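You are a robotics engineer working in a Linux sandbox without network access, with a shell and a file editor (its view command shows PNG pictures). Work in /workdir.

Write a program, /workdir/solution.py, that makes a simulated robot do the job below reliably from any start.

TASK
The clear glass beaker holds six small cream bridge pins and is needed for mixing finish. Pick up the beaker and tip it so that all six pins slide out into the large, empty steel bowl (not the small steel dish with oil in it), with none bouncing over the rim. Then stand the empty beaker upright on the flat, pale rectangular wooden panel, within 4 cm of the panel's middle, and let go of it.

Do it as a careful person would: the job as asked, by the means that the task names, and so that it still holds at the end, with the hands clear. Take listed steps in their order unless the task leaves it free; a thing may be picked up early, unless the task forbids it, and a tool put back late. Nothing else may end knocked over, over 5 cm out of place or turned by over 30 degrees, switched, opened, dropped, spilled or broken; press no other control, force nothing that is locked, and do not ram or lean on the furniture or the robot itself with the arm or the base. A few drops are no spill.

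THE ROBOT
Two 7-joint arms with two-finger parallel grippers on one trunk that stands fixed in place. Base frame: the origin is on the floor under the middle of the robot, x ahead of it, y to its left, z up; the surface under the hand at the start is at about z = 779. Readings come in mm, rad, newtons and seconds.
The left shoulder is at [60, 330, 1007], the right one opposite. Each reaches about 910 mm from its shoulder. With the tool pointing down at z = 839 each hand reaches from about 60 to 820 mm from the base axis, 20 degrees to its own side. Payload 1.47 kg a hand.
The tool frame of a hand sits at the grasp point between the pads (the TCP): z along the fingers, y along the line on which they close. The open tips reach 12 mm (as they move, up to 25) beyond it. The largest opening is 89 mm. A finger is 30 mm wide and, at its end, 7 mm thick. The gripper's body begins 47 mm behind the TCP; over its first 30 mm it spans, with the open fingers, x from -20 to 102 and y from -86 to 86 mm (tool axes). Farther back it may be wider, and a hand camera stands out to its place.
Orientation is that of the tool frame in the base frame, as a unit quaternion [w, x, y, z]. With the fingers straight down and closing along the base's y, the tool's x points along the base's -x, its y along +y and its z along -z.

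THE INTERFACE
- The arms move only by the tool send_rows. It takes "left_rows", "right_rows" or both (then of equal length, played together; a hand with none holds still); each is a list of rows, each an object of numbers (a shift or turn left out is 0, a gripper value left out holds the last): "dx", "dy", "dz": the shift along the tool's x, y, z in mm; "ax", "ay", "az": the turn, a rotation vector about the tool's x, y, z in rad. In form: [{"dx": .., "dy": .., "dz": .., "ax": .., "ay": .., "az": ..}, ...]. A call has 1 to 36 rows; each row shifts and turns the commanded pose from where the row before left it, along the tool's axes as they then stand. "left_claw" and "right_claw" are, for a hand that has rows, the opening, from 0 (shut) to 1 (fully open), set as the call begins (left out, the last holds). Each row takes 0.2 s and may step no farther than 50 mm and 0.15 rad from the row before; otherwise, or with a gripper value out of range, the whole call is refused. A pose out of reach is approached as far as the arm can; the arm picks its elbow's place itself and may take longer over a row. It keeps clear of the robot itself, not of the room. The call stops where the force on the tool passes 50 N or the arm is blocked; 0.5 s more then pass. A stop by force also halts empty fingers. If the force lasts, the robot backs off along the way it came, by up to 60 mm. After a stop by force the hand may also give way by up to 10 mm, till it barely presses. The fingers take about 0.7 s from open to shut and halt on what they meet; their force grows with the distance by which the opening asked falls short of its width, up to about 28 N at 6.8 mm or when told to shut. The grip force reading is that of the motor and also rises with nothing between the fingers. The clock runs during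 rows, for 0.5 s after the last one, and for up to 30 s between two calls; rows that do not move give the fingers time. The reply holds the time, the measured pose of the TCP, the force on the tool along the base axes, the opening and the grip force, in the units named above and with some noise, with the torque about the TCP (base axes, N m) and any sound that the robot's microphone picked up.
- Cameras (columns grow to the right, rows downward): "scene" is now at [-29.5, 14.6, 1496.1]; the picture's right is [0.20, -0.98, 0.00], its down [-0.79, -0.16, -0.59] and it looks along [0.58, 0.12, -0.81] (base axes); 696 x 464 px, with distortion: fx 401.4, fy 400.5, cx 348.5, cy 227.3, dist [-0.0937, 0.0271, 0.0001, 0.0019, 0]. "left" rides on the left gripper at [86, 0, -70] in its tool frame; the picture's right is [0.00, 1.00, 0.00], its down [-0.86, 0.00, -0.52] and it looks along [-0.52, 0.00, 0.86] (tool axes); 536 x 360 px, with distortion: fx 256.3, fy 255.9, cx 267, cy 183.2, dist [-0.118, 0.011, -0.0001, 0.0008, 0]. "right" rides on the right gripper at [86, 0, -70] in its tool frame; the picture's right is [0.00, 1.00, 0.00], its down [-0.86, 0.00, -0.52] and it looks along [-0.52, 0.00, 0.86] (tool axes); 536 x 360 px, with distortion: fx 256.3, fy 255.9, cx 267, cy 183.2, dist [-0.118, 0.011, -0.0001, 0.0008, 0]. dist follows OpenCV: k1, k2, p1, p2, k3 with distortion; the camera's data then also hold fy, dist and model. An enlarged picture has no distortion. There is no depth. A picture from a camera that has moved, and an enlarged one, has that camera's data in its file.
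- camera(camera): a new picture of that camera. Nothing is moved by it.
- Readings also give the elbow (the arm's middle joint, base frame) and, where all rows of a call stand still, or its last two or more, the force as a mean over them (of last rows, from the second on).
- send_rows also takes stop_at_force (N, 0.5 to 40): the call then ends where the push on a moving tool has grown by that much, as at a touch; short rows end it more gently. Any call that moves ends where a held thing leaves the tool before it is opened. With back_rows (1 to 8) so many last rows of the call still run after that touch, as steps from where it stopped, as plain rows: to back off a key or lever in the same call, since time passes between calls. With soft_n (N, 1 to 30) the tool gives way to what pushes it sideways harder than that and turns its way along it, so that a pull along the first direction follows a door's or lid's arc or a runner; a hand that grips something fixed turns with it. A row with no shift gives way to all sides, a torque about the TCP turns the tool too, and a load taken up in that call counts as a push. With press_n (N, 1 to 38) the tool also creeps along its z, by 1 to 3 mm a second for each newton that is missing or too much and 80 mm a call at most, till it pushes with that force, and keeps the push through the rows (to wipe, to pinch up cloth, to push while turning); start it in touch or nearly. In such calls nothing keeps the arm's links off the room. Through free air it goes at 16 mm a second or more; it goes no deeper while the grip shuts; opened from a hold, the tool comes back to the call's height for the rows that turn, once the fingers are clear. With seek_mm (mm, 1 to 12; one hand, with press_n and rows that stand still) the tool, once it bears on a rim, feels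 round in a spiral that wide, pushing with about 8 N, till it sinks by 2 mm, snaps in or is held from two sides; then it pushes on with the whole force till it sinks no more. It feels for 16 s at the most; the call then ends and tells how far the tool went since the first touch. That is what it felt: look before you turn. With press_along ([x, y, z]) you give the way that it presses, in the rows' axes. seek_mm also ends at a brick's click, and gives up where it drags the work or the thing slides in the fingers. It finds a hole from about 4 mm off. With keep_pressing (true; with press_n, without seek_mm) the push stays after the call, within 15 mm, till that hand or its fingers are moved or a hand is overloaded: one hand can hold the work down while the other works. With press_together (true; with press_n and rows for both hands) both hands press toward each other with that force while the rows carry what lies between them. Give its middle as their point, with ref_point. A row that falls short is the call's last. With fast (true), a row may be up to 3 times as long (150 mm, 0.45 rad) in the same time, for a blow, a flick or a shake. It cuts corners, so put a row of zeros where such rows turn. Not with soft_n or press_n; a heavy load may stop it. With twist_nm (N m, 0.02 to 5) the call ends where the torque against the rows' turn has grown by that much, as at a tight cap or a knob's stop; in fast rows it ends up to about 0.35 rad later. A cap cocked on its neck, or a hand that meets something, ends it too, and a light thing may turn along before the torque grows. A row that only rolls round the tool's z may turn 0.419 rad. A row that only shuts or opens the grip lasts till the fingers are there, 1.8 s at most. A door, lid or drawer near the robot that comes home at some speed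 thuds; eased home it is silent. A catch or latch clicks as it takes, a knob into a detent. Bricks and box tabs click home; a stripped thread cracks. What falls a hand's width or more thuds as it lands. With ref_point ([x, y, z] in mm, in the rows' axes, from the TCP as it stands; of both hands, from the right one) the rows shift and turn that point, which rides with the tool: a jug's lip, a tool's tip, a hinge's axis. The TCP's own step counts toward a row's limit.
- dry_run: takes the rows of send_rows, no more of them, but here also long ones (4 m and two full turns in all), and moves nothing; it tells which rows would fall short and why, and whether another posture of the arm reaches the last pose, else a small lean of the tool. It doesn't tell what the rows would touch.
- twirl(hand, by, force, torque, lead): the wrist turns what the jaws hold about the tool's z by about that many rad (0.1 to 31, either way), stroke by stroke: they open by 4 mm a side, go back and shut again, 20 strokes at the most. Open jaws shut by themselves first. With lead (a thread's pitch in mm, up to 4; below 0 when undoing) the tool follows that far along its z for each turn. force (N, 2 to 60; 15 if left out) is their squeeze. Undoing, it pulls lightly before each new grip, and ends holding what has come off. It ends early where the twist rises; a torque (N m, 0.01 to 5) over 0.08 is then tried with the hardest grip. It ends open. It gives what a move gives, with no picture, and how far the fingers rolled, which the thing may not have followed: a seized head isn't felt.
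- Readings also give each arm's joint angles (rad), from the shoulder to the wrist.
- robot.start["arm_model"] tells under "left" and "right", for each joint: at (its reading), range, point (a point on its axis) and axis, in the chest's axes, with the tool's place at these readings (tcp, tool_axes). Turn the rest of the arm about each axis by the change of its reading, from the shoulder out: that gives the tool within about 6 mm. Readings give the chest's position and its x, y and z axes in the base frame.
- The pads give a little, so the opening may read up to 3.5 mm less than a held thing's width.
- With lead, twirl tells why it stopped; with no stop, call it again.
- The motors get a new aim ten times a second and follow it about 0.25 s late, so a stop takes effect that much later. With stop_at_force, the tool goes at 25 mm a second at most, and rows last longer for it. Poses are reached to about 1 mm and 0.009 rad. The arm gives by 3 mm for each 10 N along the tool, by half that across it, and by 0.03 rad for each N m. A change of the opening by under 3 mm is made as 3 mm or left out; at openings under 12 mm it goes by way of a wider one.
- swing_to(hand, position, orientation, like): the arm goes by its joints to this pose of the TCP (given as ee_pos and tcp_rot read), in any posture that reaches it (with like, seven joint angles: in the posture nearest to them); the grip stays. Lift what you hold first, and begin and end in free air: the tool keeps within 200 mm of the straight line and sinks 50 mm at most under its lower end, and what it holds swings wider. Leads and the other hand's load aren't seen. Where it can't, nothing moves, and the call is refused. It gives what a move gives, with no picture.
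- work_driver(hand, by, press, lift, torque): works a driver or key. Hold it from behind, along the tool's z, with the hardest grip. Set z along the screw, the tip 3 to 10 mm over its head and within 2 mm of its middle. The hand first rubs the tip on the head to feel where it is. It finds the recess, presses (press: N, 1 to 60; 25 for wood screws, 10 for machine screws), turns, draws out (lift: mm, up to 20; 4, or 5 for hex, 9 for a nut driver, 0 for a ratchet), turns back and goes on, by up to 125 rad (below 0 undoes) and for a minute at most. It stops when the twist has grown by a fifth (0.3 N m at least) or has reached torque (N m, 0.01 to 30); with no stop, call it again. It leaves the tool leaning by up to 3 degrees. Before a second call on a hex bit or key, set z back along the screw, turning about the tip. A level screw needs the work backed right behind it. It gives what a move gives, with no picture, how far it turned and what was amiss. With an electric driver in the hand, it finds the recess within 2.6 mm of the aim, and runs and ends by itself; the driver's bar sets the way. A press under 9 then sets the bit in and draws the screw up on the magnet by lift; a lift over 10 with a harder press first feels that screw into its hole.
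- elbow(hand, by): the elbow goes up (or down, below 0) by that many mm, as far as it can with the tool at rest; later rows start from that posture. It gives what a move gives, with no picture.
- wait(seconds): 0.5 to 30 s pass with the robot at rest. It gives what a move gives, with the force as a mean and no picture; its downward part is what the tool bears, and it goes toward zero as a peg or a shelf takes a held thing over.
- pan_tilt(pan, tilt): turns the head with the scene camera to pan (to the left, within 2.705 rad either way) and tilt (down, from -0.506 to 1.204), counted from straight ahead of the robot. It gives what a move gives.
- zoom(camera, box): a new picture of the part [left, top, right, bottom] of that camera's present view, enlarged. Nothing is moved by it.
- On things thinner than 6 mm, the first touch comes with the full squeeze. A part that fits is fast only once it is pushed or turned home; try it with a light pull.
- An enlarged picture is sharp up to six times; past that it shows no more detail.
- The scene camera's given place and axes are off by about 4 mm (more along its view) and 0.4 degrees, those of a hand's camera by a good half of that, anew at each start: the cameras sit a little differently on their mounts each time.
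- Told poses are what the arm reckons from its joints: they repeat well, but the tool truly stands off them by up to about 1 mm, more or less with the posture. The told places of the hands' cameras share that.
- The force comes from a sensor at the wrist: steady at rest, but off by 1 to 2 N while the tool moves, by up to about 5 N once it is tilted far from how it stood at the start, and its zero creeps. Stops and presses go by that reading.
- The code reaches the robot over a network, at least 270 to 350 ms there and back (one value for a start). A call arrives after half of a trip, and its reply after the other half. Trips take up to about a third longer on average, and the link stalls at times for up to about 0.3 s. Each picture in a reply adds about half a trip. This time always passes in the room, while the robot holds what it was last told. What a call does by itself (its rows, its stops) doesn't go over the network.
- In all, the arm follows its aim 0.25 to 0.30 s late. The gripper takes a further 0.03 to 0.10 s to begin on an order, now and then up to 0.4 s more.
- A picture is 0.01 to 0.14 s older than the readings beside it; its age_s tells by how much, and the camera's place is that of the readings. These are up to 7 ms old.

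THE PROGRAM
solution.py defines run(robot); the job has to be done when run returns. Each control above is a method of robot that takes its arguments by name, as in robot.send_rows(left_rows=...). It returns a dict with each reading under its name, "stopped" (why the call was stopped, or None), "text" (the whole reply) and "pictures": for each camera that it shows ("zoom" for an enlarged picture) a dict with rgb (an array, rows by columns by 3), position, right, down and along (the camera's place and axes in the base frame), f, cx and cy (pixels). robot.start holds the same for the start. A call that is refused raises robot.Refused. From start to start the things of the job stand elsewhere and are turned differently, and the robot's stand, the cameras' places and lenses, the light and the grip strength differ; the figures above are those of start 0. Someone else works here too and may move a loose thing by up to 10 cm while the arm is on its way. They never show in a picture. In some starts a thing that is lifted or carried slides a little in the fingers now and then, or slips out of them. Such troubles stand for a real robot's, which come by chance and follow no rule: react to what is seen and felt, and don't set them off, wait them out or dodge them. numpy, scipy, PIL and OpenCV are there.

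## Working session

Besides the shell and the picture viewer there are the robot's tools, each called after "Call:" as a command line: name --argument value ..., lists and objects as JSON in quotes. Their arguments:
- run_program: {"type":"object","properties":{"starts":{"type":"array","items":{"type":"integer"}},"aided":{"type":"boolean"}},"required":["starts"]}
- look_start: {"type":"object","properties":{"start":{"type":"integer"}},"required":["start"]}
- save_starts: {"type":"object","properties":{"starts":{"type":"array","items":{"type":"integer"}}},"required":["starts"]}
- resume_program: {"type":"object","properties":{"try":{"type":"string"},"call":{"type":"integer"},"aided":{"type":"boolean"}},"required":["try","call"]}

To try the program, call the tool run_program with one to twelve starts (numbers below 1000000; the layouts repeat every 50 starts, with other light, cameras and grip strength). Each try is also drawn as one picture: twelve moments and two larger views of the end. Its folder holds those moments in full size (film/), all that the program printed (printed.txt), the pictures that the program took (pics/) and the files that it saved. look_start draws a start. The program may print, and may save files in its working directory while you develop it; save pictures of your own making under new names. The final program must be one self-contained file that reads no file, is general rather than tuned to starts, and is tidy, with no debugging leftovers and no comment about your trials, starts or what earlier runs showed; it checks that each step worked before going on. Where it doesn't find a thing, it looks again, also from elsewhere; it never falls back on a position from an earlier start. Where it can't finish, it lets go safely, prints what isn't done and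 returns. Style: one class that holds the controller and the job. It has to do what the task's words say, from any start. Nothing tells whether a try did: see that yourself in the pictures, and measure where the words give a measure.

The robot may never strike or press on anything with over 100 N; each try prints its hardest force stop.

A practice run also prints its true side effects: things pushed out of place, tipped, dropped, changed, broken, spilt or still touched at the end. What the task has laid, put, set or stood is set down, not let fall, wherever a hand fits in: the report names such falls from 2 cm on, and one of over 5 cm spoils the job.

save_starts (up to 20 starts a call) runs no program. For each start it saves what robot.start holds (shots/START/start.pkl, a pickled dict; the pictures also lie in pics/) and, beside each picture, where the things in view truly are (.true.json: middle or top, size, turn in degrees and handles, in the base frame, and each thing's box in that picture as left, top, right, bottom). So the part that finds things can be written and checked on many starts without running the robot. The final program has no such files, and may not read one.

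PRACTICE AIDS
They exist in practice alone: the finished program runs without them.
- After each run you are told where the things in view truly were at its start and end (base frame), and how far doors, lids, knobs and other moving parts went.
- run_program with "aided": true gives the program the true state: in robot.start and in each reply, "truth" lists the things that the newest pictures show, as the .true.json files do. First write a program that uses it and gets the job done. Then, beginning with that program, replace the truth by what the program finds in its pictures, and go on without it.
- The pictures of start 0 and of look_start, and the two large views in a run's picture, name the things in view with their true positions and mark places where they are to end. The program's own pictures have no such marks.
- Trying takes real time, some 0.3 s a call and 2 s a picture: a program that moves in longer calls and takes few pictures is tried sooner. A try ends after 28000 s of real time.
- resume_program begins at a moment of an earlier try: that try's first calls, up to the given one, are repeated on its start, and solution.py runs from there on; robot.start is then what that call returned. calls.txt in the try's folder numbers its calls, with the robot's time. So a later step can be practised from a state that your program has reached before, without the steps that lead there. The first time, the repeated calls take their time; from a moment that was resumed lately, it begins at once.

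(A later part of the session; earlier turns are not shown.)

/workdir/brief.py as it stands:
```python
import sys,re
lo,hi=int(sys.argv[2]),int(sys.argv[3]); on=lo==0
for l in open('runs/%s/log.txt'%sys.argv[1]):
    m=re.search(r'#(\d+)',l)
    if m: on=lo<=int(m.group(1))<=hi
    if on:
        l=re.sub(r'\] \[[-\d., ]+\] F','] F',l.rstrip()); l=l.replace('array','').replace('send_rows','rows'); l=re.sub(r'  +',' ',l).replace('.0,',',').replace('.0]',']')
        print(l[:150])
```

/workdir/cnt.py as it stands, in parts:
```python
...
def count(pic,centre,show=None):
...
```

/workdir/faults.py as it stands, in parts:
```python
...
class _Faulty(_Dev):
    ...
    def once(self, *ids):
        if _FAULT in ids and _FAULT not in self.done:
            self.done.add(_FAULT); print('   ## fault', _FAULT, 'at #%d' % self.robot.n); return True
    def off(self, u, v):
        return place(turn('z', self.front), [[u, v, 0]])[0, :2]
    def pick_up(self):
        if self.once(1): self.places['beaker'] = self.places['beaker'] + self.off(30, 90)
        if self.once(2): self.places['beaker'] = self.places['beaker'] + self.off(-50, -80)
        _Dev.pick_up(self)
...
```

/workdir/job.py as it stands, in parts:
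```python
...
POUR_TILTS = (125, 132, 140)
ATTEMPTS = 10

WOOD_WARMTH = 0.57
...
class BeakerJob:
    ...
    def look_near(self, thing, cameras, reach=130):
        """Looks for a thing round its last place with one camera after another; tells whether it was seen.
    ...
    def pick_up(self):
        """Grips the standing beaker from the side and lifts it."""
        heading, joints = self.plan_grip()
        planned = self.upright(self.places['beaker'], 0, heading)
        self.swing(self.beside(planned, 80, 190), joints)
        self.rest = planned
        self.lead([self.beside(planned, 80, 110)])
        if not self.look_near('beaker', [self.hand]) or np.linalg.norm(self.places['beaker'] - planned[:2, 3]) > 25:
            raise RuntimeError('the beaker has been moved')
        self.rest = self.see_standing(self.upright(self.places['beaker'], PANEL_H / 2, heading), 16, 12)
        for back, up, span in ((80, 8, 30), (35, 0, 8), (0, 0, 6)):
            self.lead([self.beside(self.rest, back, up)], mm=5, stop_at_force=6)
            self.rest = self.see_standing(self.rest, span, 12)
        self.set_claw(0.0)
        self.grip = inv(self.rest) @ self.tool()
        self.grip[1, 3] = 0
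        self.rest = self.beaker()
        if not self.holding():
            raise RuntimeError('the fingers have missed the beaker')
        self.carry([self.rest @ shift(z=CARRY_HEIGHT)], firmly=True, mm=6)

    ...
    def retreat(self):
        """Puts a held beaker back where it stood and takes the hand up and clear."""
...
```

Call:
run_program --starts '[1646,1744,1638,1722,1731]' --aided true

```text
start 1646: the program ran to its end; ended at 167 s after 89 calls; force stops 0; side effects: none; picture: runs/021_start1646/film.png
truly, at the start (base frame, mm): mixing beaker middle [445.0, 22.0, 827.0], turned -90.0 degrees; steel parts dish middle [659.0, -282.0, 800.0], turned 77.0 degrees; spruce panel middle [372.0, 301.0, 785.0], turned 125.0 degrees; spare rosewood fretboard middle [585.0, 110.0, 783.0], turned -90.0 degrees
truly, at the end (base frame, mm): mixing beaker middle [373.0, 297.0, 839.0], turned -59.0 degrees; steel parts dish middle [659.0, -282.0, 800.0], turned 77.0 degrees; bridge pin middle [646.0, -245.0, 798.0], turned -100.0 degrees; bridge pin middle [631.0, -261.0, 796.0], turned 102.0 degrees; spruce panel middle [372.0, 301.0, 785.0], turned 125.0 degrees; spare rosewood fretboard middle [585.0, 110.0, 783.0], turned -90.0 degrees; bone saddle blank middle [623.0, -10.0, 781.0], turned -90.0 degrees; bone saddle blank middle [636.0, -13.0, 781.0], turned -90.0 degrees; bone saddle blank middle [650.0, -16.0, 781.0], turned -90.0 degrees; polishing cloth middle [703.0, 428.0, 782.0], its own corners [[610.0, 525.0, 784.0], [604.0, 340.0, 782.0], [790.0, 334.0, 783.0], [796.0, 518.0, 782.0]], 100% lying open; oil dish middle [715.0, 0.0, 791.0], turned -90.0 degrees
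truly, parts that move: bench scale tare button slides from 0 (shut) to 2 (open) mm: -0 at the start, -0 to -0 on the way, -0 at the end; top left small parts cabinet drawer slides from 0 (shut) to 125 (open) mm: 0 at the start, 0 to 0 on the way, 0 at the end; vice jaw slides from 0 (shut) to 80 (open) mm: -0 at the start, -0 to -0 on the way, -0 at the end; second right small parts cabinet drawer slides from 0 (shut) to 125 (open) mm: 0 at the start, 0 to 0 on the way, 0 at the end; top right small parts cabinet drawer slides from 0 (shut) to 125 (open) mm: 0 at the start, 0 to 0 on the way, 0 at the end; third right small parts cabinet drawer slides from 0 (shut) to 125 (open) mm: 0 at the start, 0 to 0 on the way, 0 at the end
   ## fault 16 at #19
Setback: the beaker has slipped out of the fingers.
Done: the pins lie in the bowl and the beaker stands on the panel.

start 1744: the program ran to its end; ended at 313 s after 182 calls; force stops 0; side effects: none; picture: runs/021_start1744/film.png
truly, at the start (base frame, mm): mixing beaker middle [495.0, 22.0, 827.0], turned -90.0 degrees; steel parts dish middle [762.0, -272.0, 800.0], turned -134.0 degrees; spruce panel middle [413.0, 309.0, 785.0], turned -107.0 degrees
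truly, at the end (base frame, mm): mixing beaker middle [414.0, 310.0, 839.0], turned -74.0 degrees; steel parts dish middle [762.0, -272.0, 800.0], turned -134.0 degrees; spruce panel middle [413.0, 309.0, 785.0], turned -107.0 degrees; spare rosewood fretboard middle [635.0, 110.0, 783.0], turned -90.0 degrees; bone saddle blank middle [673.0, -10.0, 781.0], turned -90.0 degrees; bone saddle blank middle [686.0, -13.0, 781.0], turned -90.0 degrees; bone saddle blank middle [700.0, -16.0, 781.0], turned -90.0 degrees
truly, parts that move: bottom left small parts cabinet drawer slides from 0 (shut) to 125 (open) mm: 0 at the start, 0 to 0 on the way, 0 at the end; bench scale tare button slides from 0 (shut) to 2 (open) mm: -0 at the start, -0 to -0 on the way, -0 at the end; top left small parts cabinet drawer slides from 0 (shut) to 125 (open) mm: 0 at the start, 0 to 0 on the way, 0 at the end; top second small parts cabinet drawer slides from 0 (shut) to 125 (open) mm: 0 at the start, 0 to 0 on the way, 0 at the end; vice jaw slides from 0 (shut) to 80 (open) mm: -0 at the start, -0 to -0 on the way, -0 at the end; top third small parts cabinet drawer slides from 0 (shut) to 125 (open) mm: 0 at the start, 0 to 0 on the way, 0 at the end; vice screw bar turns from 0 (shut) to 200 (open) degrees: -0 at the start, -0 to -0 on the way, -0 at the end; second right small parts cabinet drawer slides from 0 (shut) to 125 (open) mm: 0 at the start, 0 to 0 on the way, 0 at the end
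   !! slid #19 [  3.    0.  -42.2] -6 deg
Setback: the beaker has slid in the fingers.
   !! slid #46 [ -2.1   0.  -37.6] -15 deg
Setback: the beaker has slid in the fingers.
   !! slid #49 [  3.4   0.  -52.8] -15 deg
   !! slid #73 [ -2.5   0.  -43.8] 0 deg
Setback: the beaker has slid in the fingers.
   ## fault 17 at #101
   !! #104 ['heard: thud']
Setback: the beaker has slipped out of the fingers.
Setback: the beaker has been moved.
   !! slid #149 [ 1.2  0.  -3.6] -5 deg
   !! slid #169 [ -4.3   0.  -11.1] -9 deg
Done: the pins lie in the bowl and the beaker stands on the panel.

start 1638: the program ran to its end; ended at 265 s after 147 calls; force stops 0; side effects: none; picture: runs/021_start1638/film.png
truly, at the start (base frame, mm): mixing beaker middle [395.0, -78.0, 827.0], turned -90.0 degrees; steel parts dish middle [691.0, -300.0, 800.0], turned -177.0 degrees; spruce panel middle [308.0, 181.0, 785.0], turned -64.0 degrees; spare rosewood fretboard middle [535.0, 10.0, 783.0], turned -90.0 degrees; bone saddle blank middle [573.0, -110.0, 781.0], turned -90.0 degrees; bone saddle blank middle [586.0, -113.0, 781.0], turned -90.0 degrees; bone saddle blank middle [600.0, -116.0, 781.0], turned -90.0 degrees
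truly, at the end (base frame, mm): mixing beaker middle [315.0, 179.0, 839.0], turned -71.0 degrees; steel parts dish middle [691.0, -300.0, 800.0], turned -177.0 degrees; spruce panel middle [308.0, 181.0, 785.0], turned -64.0 degrees; spare rosewood fretboard middle [535.0, 10.0, 783.0], turned -90.0 degrees; bone saddle blank middle [573.0, -110.0, 781.0], turned -90.0 degrees; bone saddle blank middle [586.0, -113.0, 781.0], turned -90.0 degrees; bone saddle blank middle [600.0, -116.0, 781.0], turned -90.0 degrees; polishing cloth middle [653.0, 328.0, 782.0], its own corners [[560.0, 425.0, 784.0], [554.0, 240.0, 782.0], [740.0, 234.0, 783.0], [745.0, 418.0, 782.0]], 100% lying open; oil dish middle [665.0, -100.0, 791.0], turned -90.0 degrees
truly, parts that move: bench scale tare button slides from 0 (shut) to 2 (open) mm: -0 at the start, -0 to -0 on the way, -0 at the end; top left small parts cabinet drawer slides from 0 (shut) to 125 (open) mm: 0 at the start, 0 to 0 on the way, 0 at the end; second third small parts cabinet drawer slides from 0 (shut) to 125 (open) mm: 0 at the start, 0 to 0 on the way, 0 at the end; top right small parts cabinet drawer slides from 0 (shut) to 125 (open) mm: 0 at the start, 0 to 0 on the way, 0 at the end; second right small parts cabinet drawer slides from 0 (shut) to 125 (open) mm: 0 at the start, 0 to 0 on the way, 0 at the end; third third small parts cabinet drawer slides from 0 (shut) to 125 (open) mm: 0 at the start, 0 to 0 on the way, 0 at the end
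   !! slid #19 [ -0.5   0.  -18.3] -1 deg
Setback: the beaker has slid in the fingers.
   ## fault 16 at #47
Setback: the beaker has slipped out of the fingers.
   !! slid #77 [ -5.3  -0.  -52.6] -13 deg
Setback: the beaker has slid in the fingers.
   !! slid #110 [ 0.7  0.  -5.9] -3 deg
   !! slid #130 [-0.   0.  -6.3] -4 deg
Done: the pins lie in the bowl and the beaker stands on the panel.

start 1722: the program ran to its end; ended at 228 s after 121 calls; force stops 0; side effects: none; picture: runs/021_start1722/film.png
truly, at the start (base frame, mm): mixing beaker middle [401.0, -370.0, 827.0], turned -135.0 degrees; steel parts dish middle [364.0, -745.0, 800.0], turned 166.0 degrees; spruce panel middle [518.0, -236.0, 785.0], turned 85.0 degrees
truly, at the end (base frame, mm): mixing beaker middle [521.0, -235.0, 839.0], turned -74.0 degrees; steel parts dish middle [364.0, -745.0, 800.0], turned 166.0 degrees; spruce panel middle [518.0, -236.0, 785.0], turned 85.0 degrees; spare rosewood fretboard middle [562.0, -406.0, 783.0], turned -135.0 degrees; bone saddle blank middle [504.0, -518.0, 781.0], turned -135.0 degrees; bone saddle blank middle [512.0, -530.0, 781.0], turned -135.0 degrees; bone saddle blank middle [519.0, -542.0, 781.0], turned -135.0 degrees; oil dish middle [576.0, -576.0, 791.0], turned -135.0 degrees; bench scale tare button middle [689.0, -575.0, 798.0], slid to -0.0 (shut 0.0, open 2.0); felt oiling pad middle [637.0, -622.0, 805.0], turned -135.0 degrees; felt waxing pad middle [849.0, -438.0, 805.0], turned -135.0 degrees; polishing cloth middle [870.0, -265.0, 782.0], its own corners [[873.0, -131.0, 784.0], [739.0, -257.0, 782.0], [865.0, -393.0, 783.0], [1000.0, -267.0, 782.0]], 100% lying open; pickguard screw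 bag middle [674.0, -708.0, 876.0], turned -135.0 degrees; top left small parts cabinet drawer middle [697.0, -731.0, 1027.0], slid to 0.0 (shut 0.0, open 125.0); bench scale middle [789.0, -597.0, 788.0], turned -135.0 degrees
truly, parts that move: bench scale tare button slides from 0 (shut) to 2 (open) mm: -0 at the start, -0 to -0 on the way, -0 at the end; top left small parts cabinet drawer slides from 0 (shut) to 125 (open) mm: 0 at the start, 0 to 0 on the way, 0 at the end; bottom left small parts cabinet drawer slides from 0 (shut) to 125 (open) mm: 0 at the start, 0 to 0 on the way, 0 at the end; second left small parts cabinet drawer slides from 0 (shut) to 125 (open) mm: 0 at the start, 0 to 0 on the way, 0 at the end; top second small parts cabinet drawer slides from 0 (shut) to 125 (open) mm: 0 at the start, 0 to 0 on the way, 0 at the end; second second small parts cabinet drawer slides from 0 (shut) to 125 (open) mm: 0 at the start, 0 to 0 on the way, 0 at the end; vice jaw slides from 0 (shut) to 80 (open) mm: -0 at the start, -0 to -0 on the way, -0 at the end; top right small parts cabinet drawer slides from 0 (shut) to 125 (open) mm: 0 at the start, 0 to 0 on the way, 0 at the end
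   ## fault 17 at #19
   !! STOP #20 stopped in row 7 (right hand): the held thing left the tool; the commanded pose is now the measured one
Setback: the beaker has slipped out of the fingers.
   !! slid #52 [ -1.5   0.  -27. ] -0 deg
Setback: the beaker has slid in the fingers.
   !! slid #87 [ 0.2 -0.   1.1] -3 deg
Done: the pins lie in the bowl and the beaker stands on the panel.

start 1731: the program ran to its end; ended at 178 s after 98 calls; force stops 0; side effects: none; picture: runs/021_start1731/film.png
truly, at the start (base frame, mm): mixing beaker middle [495.0, 72.0, 827.0], turned -90.0 degrees; steel parts dish middle [801.0, -233.0, 800.0], turned -179.0 degrees; spruce panel middle [497.0, 231.0, 785.0], turned -93.0 degrees
truly, at the end (base frame, mm): mixing beaker middle [500.0, 231.0, 839.0], turned -85.0 degrees; steel parts dish middle [801.0, -233.0, 800.0], turned -179.0 degrees; spruce panel middle [497.0, 231.0, 785.0], turned -93.0 degrees; spare rosewood fretboard middle [635.0, 160.0, 783.0], turned -90.0 degrees; bone saddle blank middle [673.0, 40.0, 781.0], turned -90.0 degrees; bone saddle blank middle [687.0, 37.0, 781.0], turned -90.0 degrees; bone saddle blank middle [700.0, 34.0, 781.0], turned -90.0 degrees; oil dish middle [765.0, 50.0, 791.0], turned -90.0 degrees; bench scale tare button middle [844.0, 130.0, 798.0], slid to -0.0 (shut 0.0, open 2.0); felt oiling pad middle [840.0, 60.0, 805.0], turned -90.0 degrees
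truly, parts that move: bench scale tare button slides from 0 (shut) to 2 (open) mm: -0 at the start, -0 to -0 on the way, -0 at the end; top second small parts cabinet drawer slides from 0 (shut) to 125 (open) mm: 0 at the start, 0 to 0 on the way, 0 at the end; top left small parts cabinet drawer slides from 0 (shut) to 125 (open) mm: 0 at the start, 0 to 0 on the way, 0 at the end; vice jaw slides from 0 (shut) to 80 (open) mm: -0 at the start, -0 to -0 on the way, -0 at the end; second right small parts cabinet drawer slides from 0 (shut) to 125 (open) mm: 0 at the start, 0 to 0 on the way, 0 at the end; top right small parts cabinet drawer slides from 0 (shut) to 125 (open) mm: 0 at the start, 0 to 0 on the way, 0 at the end; vice screw bar turns from 0 (shut) to 200 (open) degrees: -0 at the start, -0 to -0 on the way, -0 at the end; third right small parts cabinet drawer slides from 0 (shut) to 125 (open) mm: 0 at the start, 0 to 0 on the way, 0 at the end
   ## fault 17 at #19
   !! #22 ['heard: thud']
Setback: the beaker has slipped out of the fingers.
Setback: the beaker has been moved.
Done: the pins lie in the bowl and the beaker stands on the panel.
```

```bash
cd /workdir && python3 brief.py 021_start1731 20 44 | grep -v "strain\|unmoved"; python3 brief.py 021_start1744 103 120 | grep "match\|Setback\|MOVED"
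```

```text
#20 38s rows r n8 [578, -84, 926] F [-0.3, 0.5, -0.9] op 70.0 20.7 ([578, -78, 921], 0)
 rim #21 0.60 in hand [ 1.5 -0.5 2. ] pitch -1.1 tilt 1.1 err (([-0.1, -0.8, 1.9]), 0)
#22 42s rows r n5 [578, -85, 926] F [-0.3, 0.4, 0.2] op 84.2 0.1 ([578, -79, 827], 0)
>> !! #22 ['heard: thud']
#23 44s rows r n5 [578, -85, 926] F [0, 0.4, 0.2] op 0.0 16.4 ([578, -79, 827], 0)
#24 46s rows r n1 [578, -85, 926] F [-0.4, 0.5, -0.1] op 0.0 16.6 ([578, -79, 827], 0)
>> Setback: the beaker has slipped out of the fingers.
#25 48s rows r n5 [577, -84, 927] F [-0.4, 0.7, 0.2] op 88.8 0.2 ([578, -79, 827], 0)
#26 50s rows r n4 [578, -84, 1023] F [-0.8, 0.5, 0] op 88.8 0.1 ([578, -79, 827], 0)
#27 52s rows r n4 [498, -15, 1022] F [-0.3, 0.5, 0.2] op 88.8 0.1 ([578, -79, 827], 0)
 match #28 beaker reach 130 0.59 [667.4 44.2] err [ 89.4 123.2]
 match #29 bowl reach 130 0.36 [ 731.9 -154.1] err [-69.1 78.9]
 match #30 bowl reach 130 0.68 [ 809.8 -244.7] err [ 8.8 -11.7]
 match #31 panel reach 130 1.00 [498.9 233.2] err [1.9 2.2]
#32 56s rows l n1 [310, 461, 1227] F [0, -0.1, -0.1] op 88.8 0.1 ([578, -79, 827], 0)
#33 57s pan_tilt r n0 [498, -15, 1022] F [-0.6, 0.7, 0.1] op 88.8 0.1 ([578, -79, 827], 0)
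#35 60s swing_to r n0 [628, -30, 1022] F [-0.4, 0.7, 0.1] op 88.8 0.1 ([578, -79, 827], 0)
#36 61s rows r n3 [627, -30, 942] F [-0.5, 0.7, 0] op 88.8 0.1 ([578, -79, 827], 0)
 match #37 beaker reach 130 0.15 [585.4 9.2] err [ 7.4 88.2]
>> Setback: the beaker has been moved.
#38 63s rows r n3 [627, -30, 1022] F [-0.2, 1.2, 0.1] op 88.8 0.0 ([578, -79, 827], 0)
 match #39 beaker reach 130 0.84 [581.4 -79.8] err [ 3.4 -0.8]
 match #40 bowl reach 130 0.39 [ 694.5 -319.4] err [-106.5 -86.4]
 match #41 bowl reach 130 0.67 [ 807.8 -243.2] err [ 6.8 -10.2]
 match #42 panel reach 130 1.00 [498.9 231.4] err [1.9 0.4]
#43 67s rows l n1 [310, 460, 1227] F [0, 0.2, -0.1] op 88.8 0.2 ([578, -79, 827], 0)
#44 68s pan_tilt r n0 [627, -30, 1022] F [-0.1, 0.8, -0.2] op 88.8 0.1 ([578, -79, 827], 0)
>> Setback: the beaker has slipped out of the fingers.
 match #110 beaker reach 130 0.60 [667.9 4.6] err [105.9 126.6]
 match #111 bowl reach 130 0.32 [ 761.4 -211.4] err [-0.6 60.6]
 match #112 bowl reach 130 0.77 [ 768.3 -277.5] err [ 6.3 -5.5]
 match #113 panel reach 130 1.00 [415.2 310.6] err [2.2 1.6]
 match #119 beaker reach 130 0.19 [667.9 -86.4] err [105.9 35.6]
>> Setback: the beaker has been moved.
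```

```bash
cd /workdir && python3 - <<'EOF'
s=open('job.py').read()
def rep(a,b):
    global s
    assert s.count(a)==1,(s.count(a),a)
    s=s.replace(a,b)
rep("""        if not self.look_near('beaker', [self.hand]) or np.linalg.norm(self.places['beaker'] - planned[:2, 3]) > 25:
            raise RuntimeError('the beaker has been moved')
""","""        if not self.look_near('beaker', [self.hand]):
            self.retreat()
            del self.places['beaker']
            raise RuntimeError('the beaker is not where it seemed to be')
        if np.linalg.norm(self.places['beaker'] - planned[:2, 3]) > 25:
            raise RuntimeError('the beaker has been moved')
""")
rep("ATTEMPTS = 10\n","ATTEMPTS = 14\n")
open('job.py','w').write(s)
f=open('faults.py').read()
f=f.replace("""        if self.once(1): self.places""","""        if self.once(19): self.places['beaker'] = self.places['beaker'] + self.off(172, -28)
        if self.once(1): self.places""")
open('faults.py','w').write(f)
EOF
cat job.py devwrap.py faults.py > solution.py && python3 -c "import solution"; rm -f log.txt
```

```text
(no output)
```

Call:
run_program --starts '[1931,1908,444,1722]' --aided true

```text
start 1931: the program ran to its end; ended at 126 s after 69 calls; force stops 0; side effects: none; picture: runs/022_start1931/film.png
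truly, at the start (base frame, mm): mixing beaker middle [495.0, 72.0, 827.0], turned -90.0 degrees; steel parts dish middle [801.0, -233.0, 800.0], turned -179.0 degrees; spruce panel middle [497.0, 231.0, 785.0], turned -93.0 degrees
truly, at the end (base frame, mm): mixing beaker middle [497.0, 234.0, 839.0], turned -99.0 degrees; steel parts dish middle [801.0, -233.0, 800.0], turned -179.0 degrees; spruce panel middle [497.0, 231.0, 785.0], turned -93.0 degrees; spare rosewood fretboard middle [635.0, 160.0, 783.0], turned -90.0 degrees; bone saddle blank middle [673.0, 40.0, 781.0], turned -90.0 degrees; bone saddle blank middle [687.0, 37.0, 781.0], turned -90.0 degrees; bone saddle blank middle [700.0, 34.0, 781.0], turned -90.0 degrees; oil dish middle [765.0, 50.0, 791.0], turned -90.0 degrees; bench scale tare button middle [844.0, 130.0, 798.0], slid to -0.0 (shut 0.0, open 2.0); felt oiling pad middle [840.0, 60.0, 805.0], turned -90.0 degrees
truly, parts that move: top second small parts cabinet drawer slides from 0 (shut) to 125 (open) mm: 0 at the start, 0 to 0 on the way, 0 at the end; bench scale tare button slides from 0 (shut) to 2 (open) mm: -0 at the start, -0 to -0 on the way, -0 at the end; vice jaw slides from 0 (shut) to 80 (open) mm: -0 at the start, -0 to -0 on the way, -0 at the end; second third small parts cabinet drawer slides from 0 (shut) to 125 (open) mm: 0 at the start, 0 to 0 on the way, 0 at the end; second right small parts cabinet drawer slides from 0 (shut) to 125 (open) mm: 0 at the start, 0 to 0 on the way, 0 at the end; top right small parts cabinet drawer slides from 0 (shut) to 125 (open) mm: 0 at the start, 0 to 0 on the way, 0 at the end; vice screw bar turns from 0 (shut) to 200 (open) degrees: -0 at the start, -0 to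 -0 on the way, -0 at the end; third right small parts cabinet drawer slides from 0 (shut) to 125 (open) mm: 0 at the start, 0 to 0 on the way, 0 at the end
   ## fault 19 at #6
Setback: the beaker is not where it seemed to be.
Done: the pins lie in the bowl and the beaker stands on the panel.

start 1908: the program ran to its end; ended at 134 s after 70 calls; force stops 0; side effects: none; picture: runs/022_start1908/film.png
truly, at the start (base frame, mm): mixing beaker middle [436.0, -334.0, 827.0], turned -135.0 degrees; steel parts dish middle [370.0, -665.0, 800.0], turned 92.0 degrees; spruce panel middle [611.0, -65.0, 785.0], turned 81.0 degrees; cover screw bag middle [641.0, -741.0, 1022.0], turned -135.0 degrees; rod nut bag middle [572.0, -809.0, 1021.0], turned -135.0 degrees; saddle screw bag middle [710.0, -673.0, 1024.0], turned -135.0 degrees; odd screw bag middle [504.0, -878.0, 1024.0], turned -135.0 degrees; top second small parts cabinet drawer middle [664.0, -765.0, 1027.0], slid to 0.0 (shut 0.0, open 125.0); top third small parts cabinet drawer middle [595.0, -833.0, 1027.0], slid to 0.0 (shut 0.0, open 125.0); lock washer bag middle [640.0, -740.0, 952.0], turned -135.0 degrees; eyelet bag middle [572.0, -810.0, 949.0], turned -135.0 degrees; bone saddle blank middle [540.0, -483.0, 781.0], turned -135.0 degrees; bone saddle blank middle [547.0, -495.0, 781.0], turned -135.0 degrees; bone saddle blank middle [554.0, -506.0, 781.0], turned -135.0 degrees; top left small parts cabinet drawer middle [732.0, -696.0, 1027.0], slid to 0.0 (shut 0.0, open 125.0); top right small parts cabinet drawer middle [527.0, -902.0, 1027.0], slid to 0.0 (shut 0.0, open 125.0)
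truly, at the end (base frame, mm): mixing beaker middle [609.0, -65.0, 839.0], turned -109.0 degrees; steel parts dish middle [370.0, -665.0, 800.0], turned 92.0 degrees; spruce panel middle [611.0, -65.0, 785.0], turned 81.0 degrees; spare rosewood fretboard middle [598.0, -371.0, 783.0], turned -135.0 degrees; polishing cloth middle [905.0, -230.0, 782.0], its own corners [[909.0, -95.0, 784.0], [774.0, -222.0, 782.0], [901.0, -357.0, 783.0], [1035.0, -231.0, 782.0]], 100% lying open; bone saddle blank middle [540.0, -483.0, 781.0], turned -135.0 degrees; bone saddle blank middle [547.0, -495.0, 781.0], turned -135.0 degrees; bone saddle blank middle [554.0, -506.0, 781.0], turned -135.0 degrees; black jack wire middle [962.0, -30.0, 802.0]; output jack middle [969.0, -49.0, 801.0], turned -125.0 degrees; white jack wire middle [976.0, -69.0, 802.0]; jack soldering jig middle [969.0, -49.0, 789.0], turned -125.0 degrees
truly, parts that move: top second small parts cabinet drawer slides from 0 (shut) to 125 (open) mm: 0 at the start, 0 to 0 on the way, 0 at the end; top third small parts cabinet drawer slides from 0 (shut) to 125 (open) mm: 0 at the start, 0 to 0 on the way, 0 at the end; top left small parts cabinet drawer slides from 0 (shut) to 125 (open) mm: 0 at the start, 0 to 0 on the way, 0 at the end; top right small parts cabinet drawer slides from 0 (shut) to 125 (open) mm: 0 at the start, 0 to 0 on the way, 0 at the end; bench scale tare button slides from 0 (shut) to 2 (open) mm: -0 at the start, -0 to -0 on the way, -0 at the end; second right small parts cabinet drawer slides from 0 (shut) to 125 (open) mm: 0 at the start, 0 to 0 on the way, 0 at the end; vice jaw slides from 0 (shut) to 80 (open) mm: -0 at the start, -0 to -0 on the way, -0 at the end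; third right small parts cabinet drawer slides from 0 (shut) to 125 (open) mm: 0 at the start, 0 to 0 on the way, 0 at the end
   ## fault 19 at #6
Setback: the beaker is not where it seemed to be.
   !! slid #59 [-1.8 -0.  -1.8] -4 deg
Done: the pins lie in the bowl and the beaker stands on the panel.

start 444: the program ran to its end; ended at 125 s after 67 calls; force stops 0; side effects: none; picture: runs/022_start444/film.png
truly, at the start (base frame, mm): mixing beaker middle [495.0, 22.0, 827.0], turned -90.0 degrees; steel parts dish middle [762.0, -272.0, 800.0], turned -134.0 degrees; spruce panel middle [413.0, 309.0, 785.0], turned -107.0 degrees
truly, at the end (base frame, mm): mixing beaker middle [411.0, 310.0, 839.0], turned -94.0 degrees; steel parts dish middle [762.0, -272.0, 800.0], turned -134.0 degrees; spruce panel middle [413.0, 309.0, 785.0], turned -107.0 degrees; spare rosewood fretboard middle [635.0, 110.0, 783.0], turned -90.0 degrees; bone saddle blank middle [673.0, -10.0, 781.0], turned -90.0 degrees; bone saddle blank middle [686.0, -13.0, 781.0], turned -90.0 degrees; bone saddle blank middle [700.0, -16.0, 781.0], turned -90.0 degrees
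truly, parts that move: bench scale tare button slides from 0 (shut) to 2 (open) mm: -0 at the start, -0 to -0 on the way, -0 at the end; vice jaw slides from 0 (shut) to 80 (open) mm: -0 at the start, -0 to -0 on the way, -0 at the end; top right small parts cabinet drawer slides from 0 (shut) to 125 (open) mm: 0 at the start, 0 to 0 on the way, 0 at the end; top third small parts cabinet drawer slides from 0 (shut) to 125 (open) mm: 0 at the start, 0 to 0 on the way, 0 at the end; second third small parts cabinet drawer slides from 0 (shut) to 125 (open) mm: 0 at the start, 0 to 0 on the way, 0 at the end; second right small parts cabinet drawer slides from 0 (shut) to 125 (open) mm: 0 at the start, 0 to 0 on the way, 0 at the end; vice screw bar turns from 0 (shut) to 200 (open) degrees: -0 at the start, -0 to -0 on the way, -0 at the end; third right small parts cabinet drawer slides from 0 (shut) to 125 (open) mm: 0 at the start, 0 to 0 on the way, 0 at the end
   ## fault 4 at #19
   !! slid #21 [-0.   0.  -4.4] -3 deg
   !! slid #48 [ 0.2 -0.  -7.6] -6 deg
   !! slid #53 [ -4.8   0.  -17.2] -10 deg
Done: the pins lie in the bowl and the beaker stands on the panel.

start 1722: the program ran to its end; ended at 283 s after 158 calls; force stops 0; side effects: none; picture: runs/022_start1722/film.png
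truly, at the start (base frame, mm): mixing beaker middle [401.0, -370.0, 827.0], turned -135.0 degrees; steel parts dish middle [364.0, -745.0, 800.0], turned 166.0 degrees; spruce panel middle [518.0, -236.0, 785.0], turned 85.0 degrees
truly, at the end (base frame, mm): mixing beaker middle [521.0, -237.0, 839.0], turned -63.0 degrees; steel parts dish middle [364.0, -745.0, 800.0], turned 166.0 degrees; spruce panel middle [518.0, -236.0, 785.0], turned 85.0 degrees; spare rosewood fretboard middle [562.0, -406.0, 783.0], turned -135.0 degrees; bone saddle blank middle [504.0, -518.0, 781.0], turned -135.0 degrees; bone saddle blank middle [512.0, -530.0, 781.0], turned -135.0 degrees; bone saddle blank middle [519.0, -542.0, 781.0], turned -135.0 degrees; oil dish middle [576.0, -576.0, 791.0], turned -135.0 degrees; bench scale tare button middle [689.0, -575.0, 798.0], slid to -0.0 (shut 0.0, open 2.0); felt oiling pad middle [637.0, -622.0, 805.0], turned -135.0 degrees; felt waxing pad middle [849.0, -438.0, 805.0], turned -135.0 degrees; polishing cloth middle [870.0, -265.0, 782.0], its own corners [[873.0, -131.0, 784.0], [739.0, -257.0, 782.0], [865.0, -393.0, 783.0], [1000.0, -267.0, 782.0]], 100% lying open; pickguard screw bag middle [674.0, -708.0, 876.0], turned -135.0 degrees; bench scale middle [789.0, -597.0, 788.0], turned -135.0 degrees; top left small parts cabinet drawer middle [697.0, -731.0, 1027.0], slid to 0.0 (shut 0.0, open 125.0)
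truly, parts that move: bench scale tare button slides from 0 (shut) to 2 (open) mm: -0 at the start, -0 to -0 on the way, -0 at the end; top left small parts cabinet drawer slides from 0 (shut) to 125 (open) mm: 0 at the start, 0 to 0 on the way, 0 at the end; bottom left small parts cabinet drawer slides from 0 (shut) to 125 (open) mm: 0 at the start, 0 to 0 on the way, 0 at the end; second left small parts cabinet drawer slides from 0 (shut) to 125 (open) mm: 0 at the start, 0 to 0 on the way, 0 at the end; top second small parts cabinet drawer slides from 0 (shut) to 125 (open) mm: 0 at the start, 0 to 0 on the way, 0 at the end; second second small parts cabinet drawer slides from 0 (shut) to 125 (open) mm: 0 at the start, 0 to 0 on the way, 0 at the end; vice jaw slides from 0 (shut) to 80 (open) mm: -0 at the start, -0 to -0 on the way, -0 at the end; second right small parts cabinet drawer slides from 0 (shut) to 125 (open) mm: 0 at the start, 0 to 0 on the way, 0 at the end
   ## fault 17 at #19
   !! #22 ['heard: thud']
Setback: the beaker has slipped out of the fingers.
   !! slid #54 [ -0.    0.  -39.8] -1 deg
Setback: the beaker has slid in the fingers.
   !! slid #88 [  6.5  -0.  -15.7] -2 deg
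   !! STOP #89 stopped in row 5 (right hand): the held thing left the tool; the commanded pose is now the measured one
Setback: the beaker has slipped out of the fingers.
   !! slid #143 [-0.5 -0.  -1.2] -2 deg
Done: the pins lie in the bowl and the beaker stands on the panel.
```

```bash
cd /workdir && cp job.py solution.py && python3 -c "import solution" && awk 'length>120' solution.py | wc -l && ls runs | grep -c "start30[0-9][0-9]$"
```

```text
0
0
```

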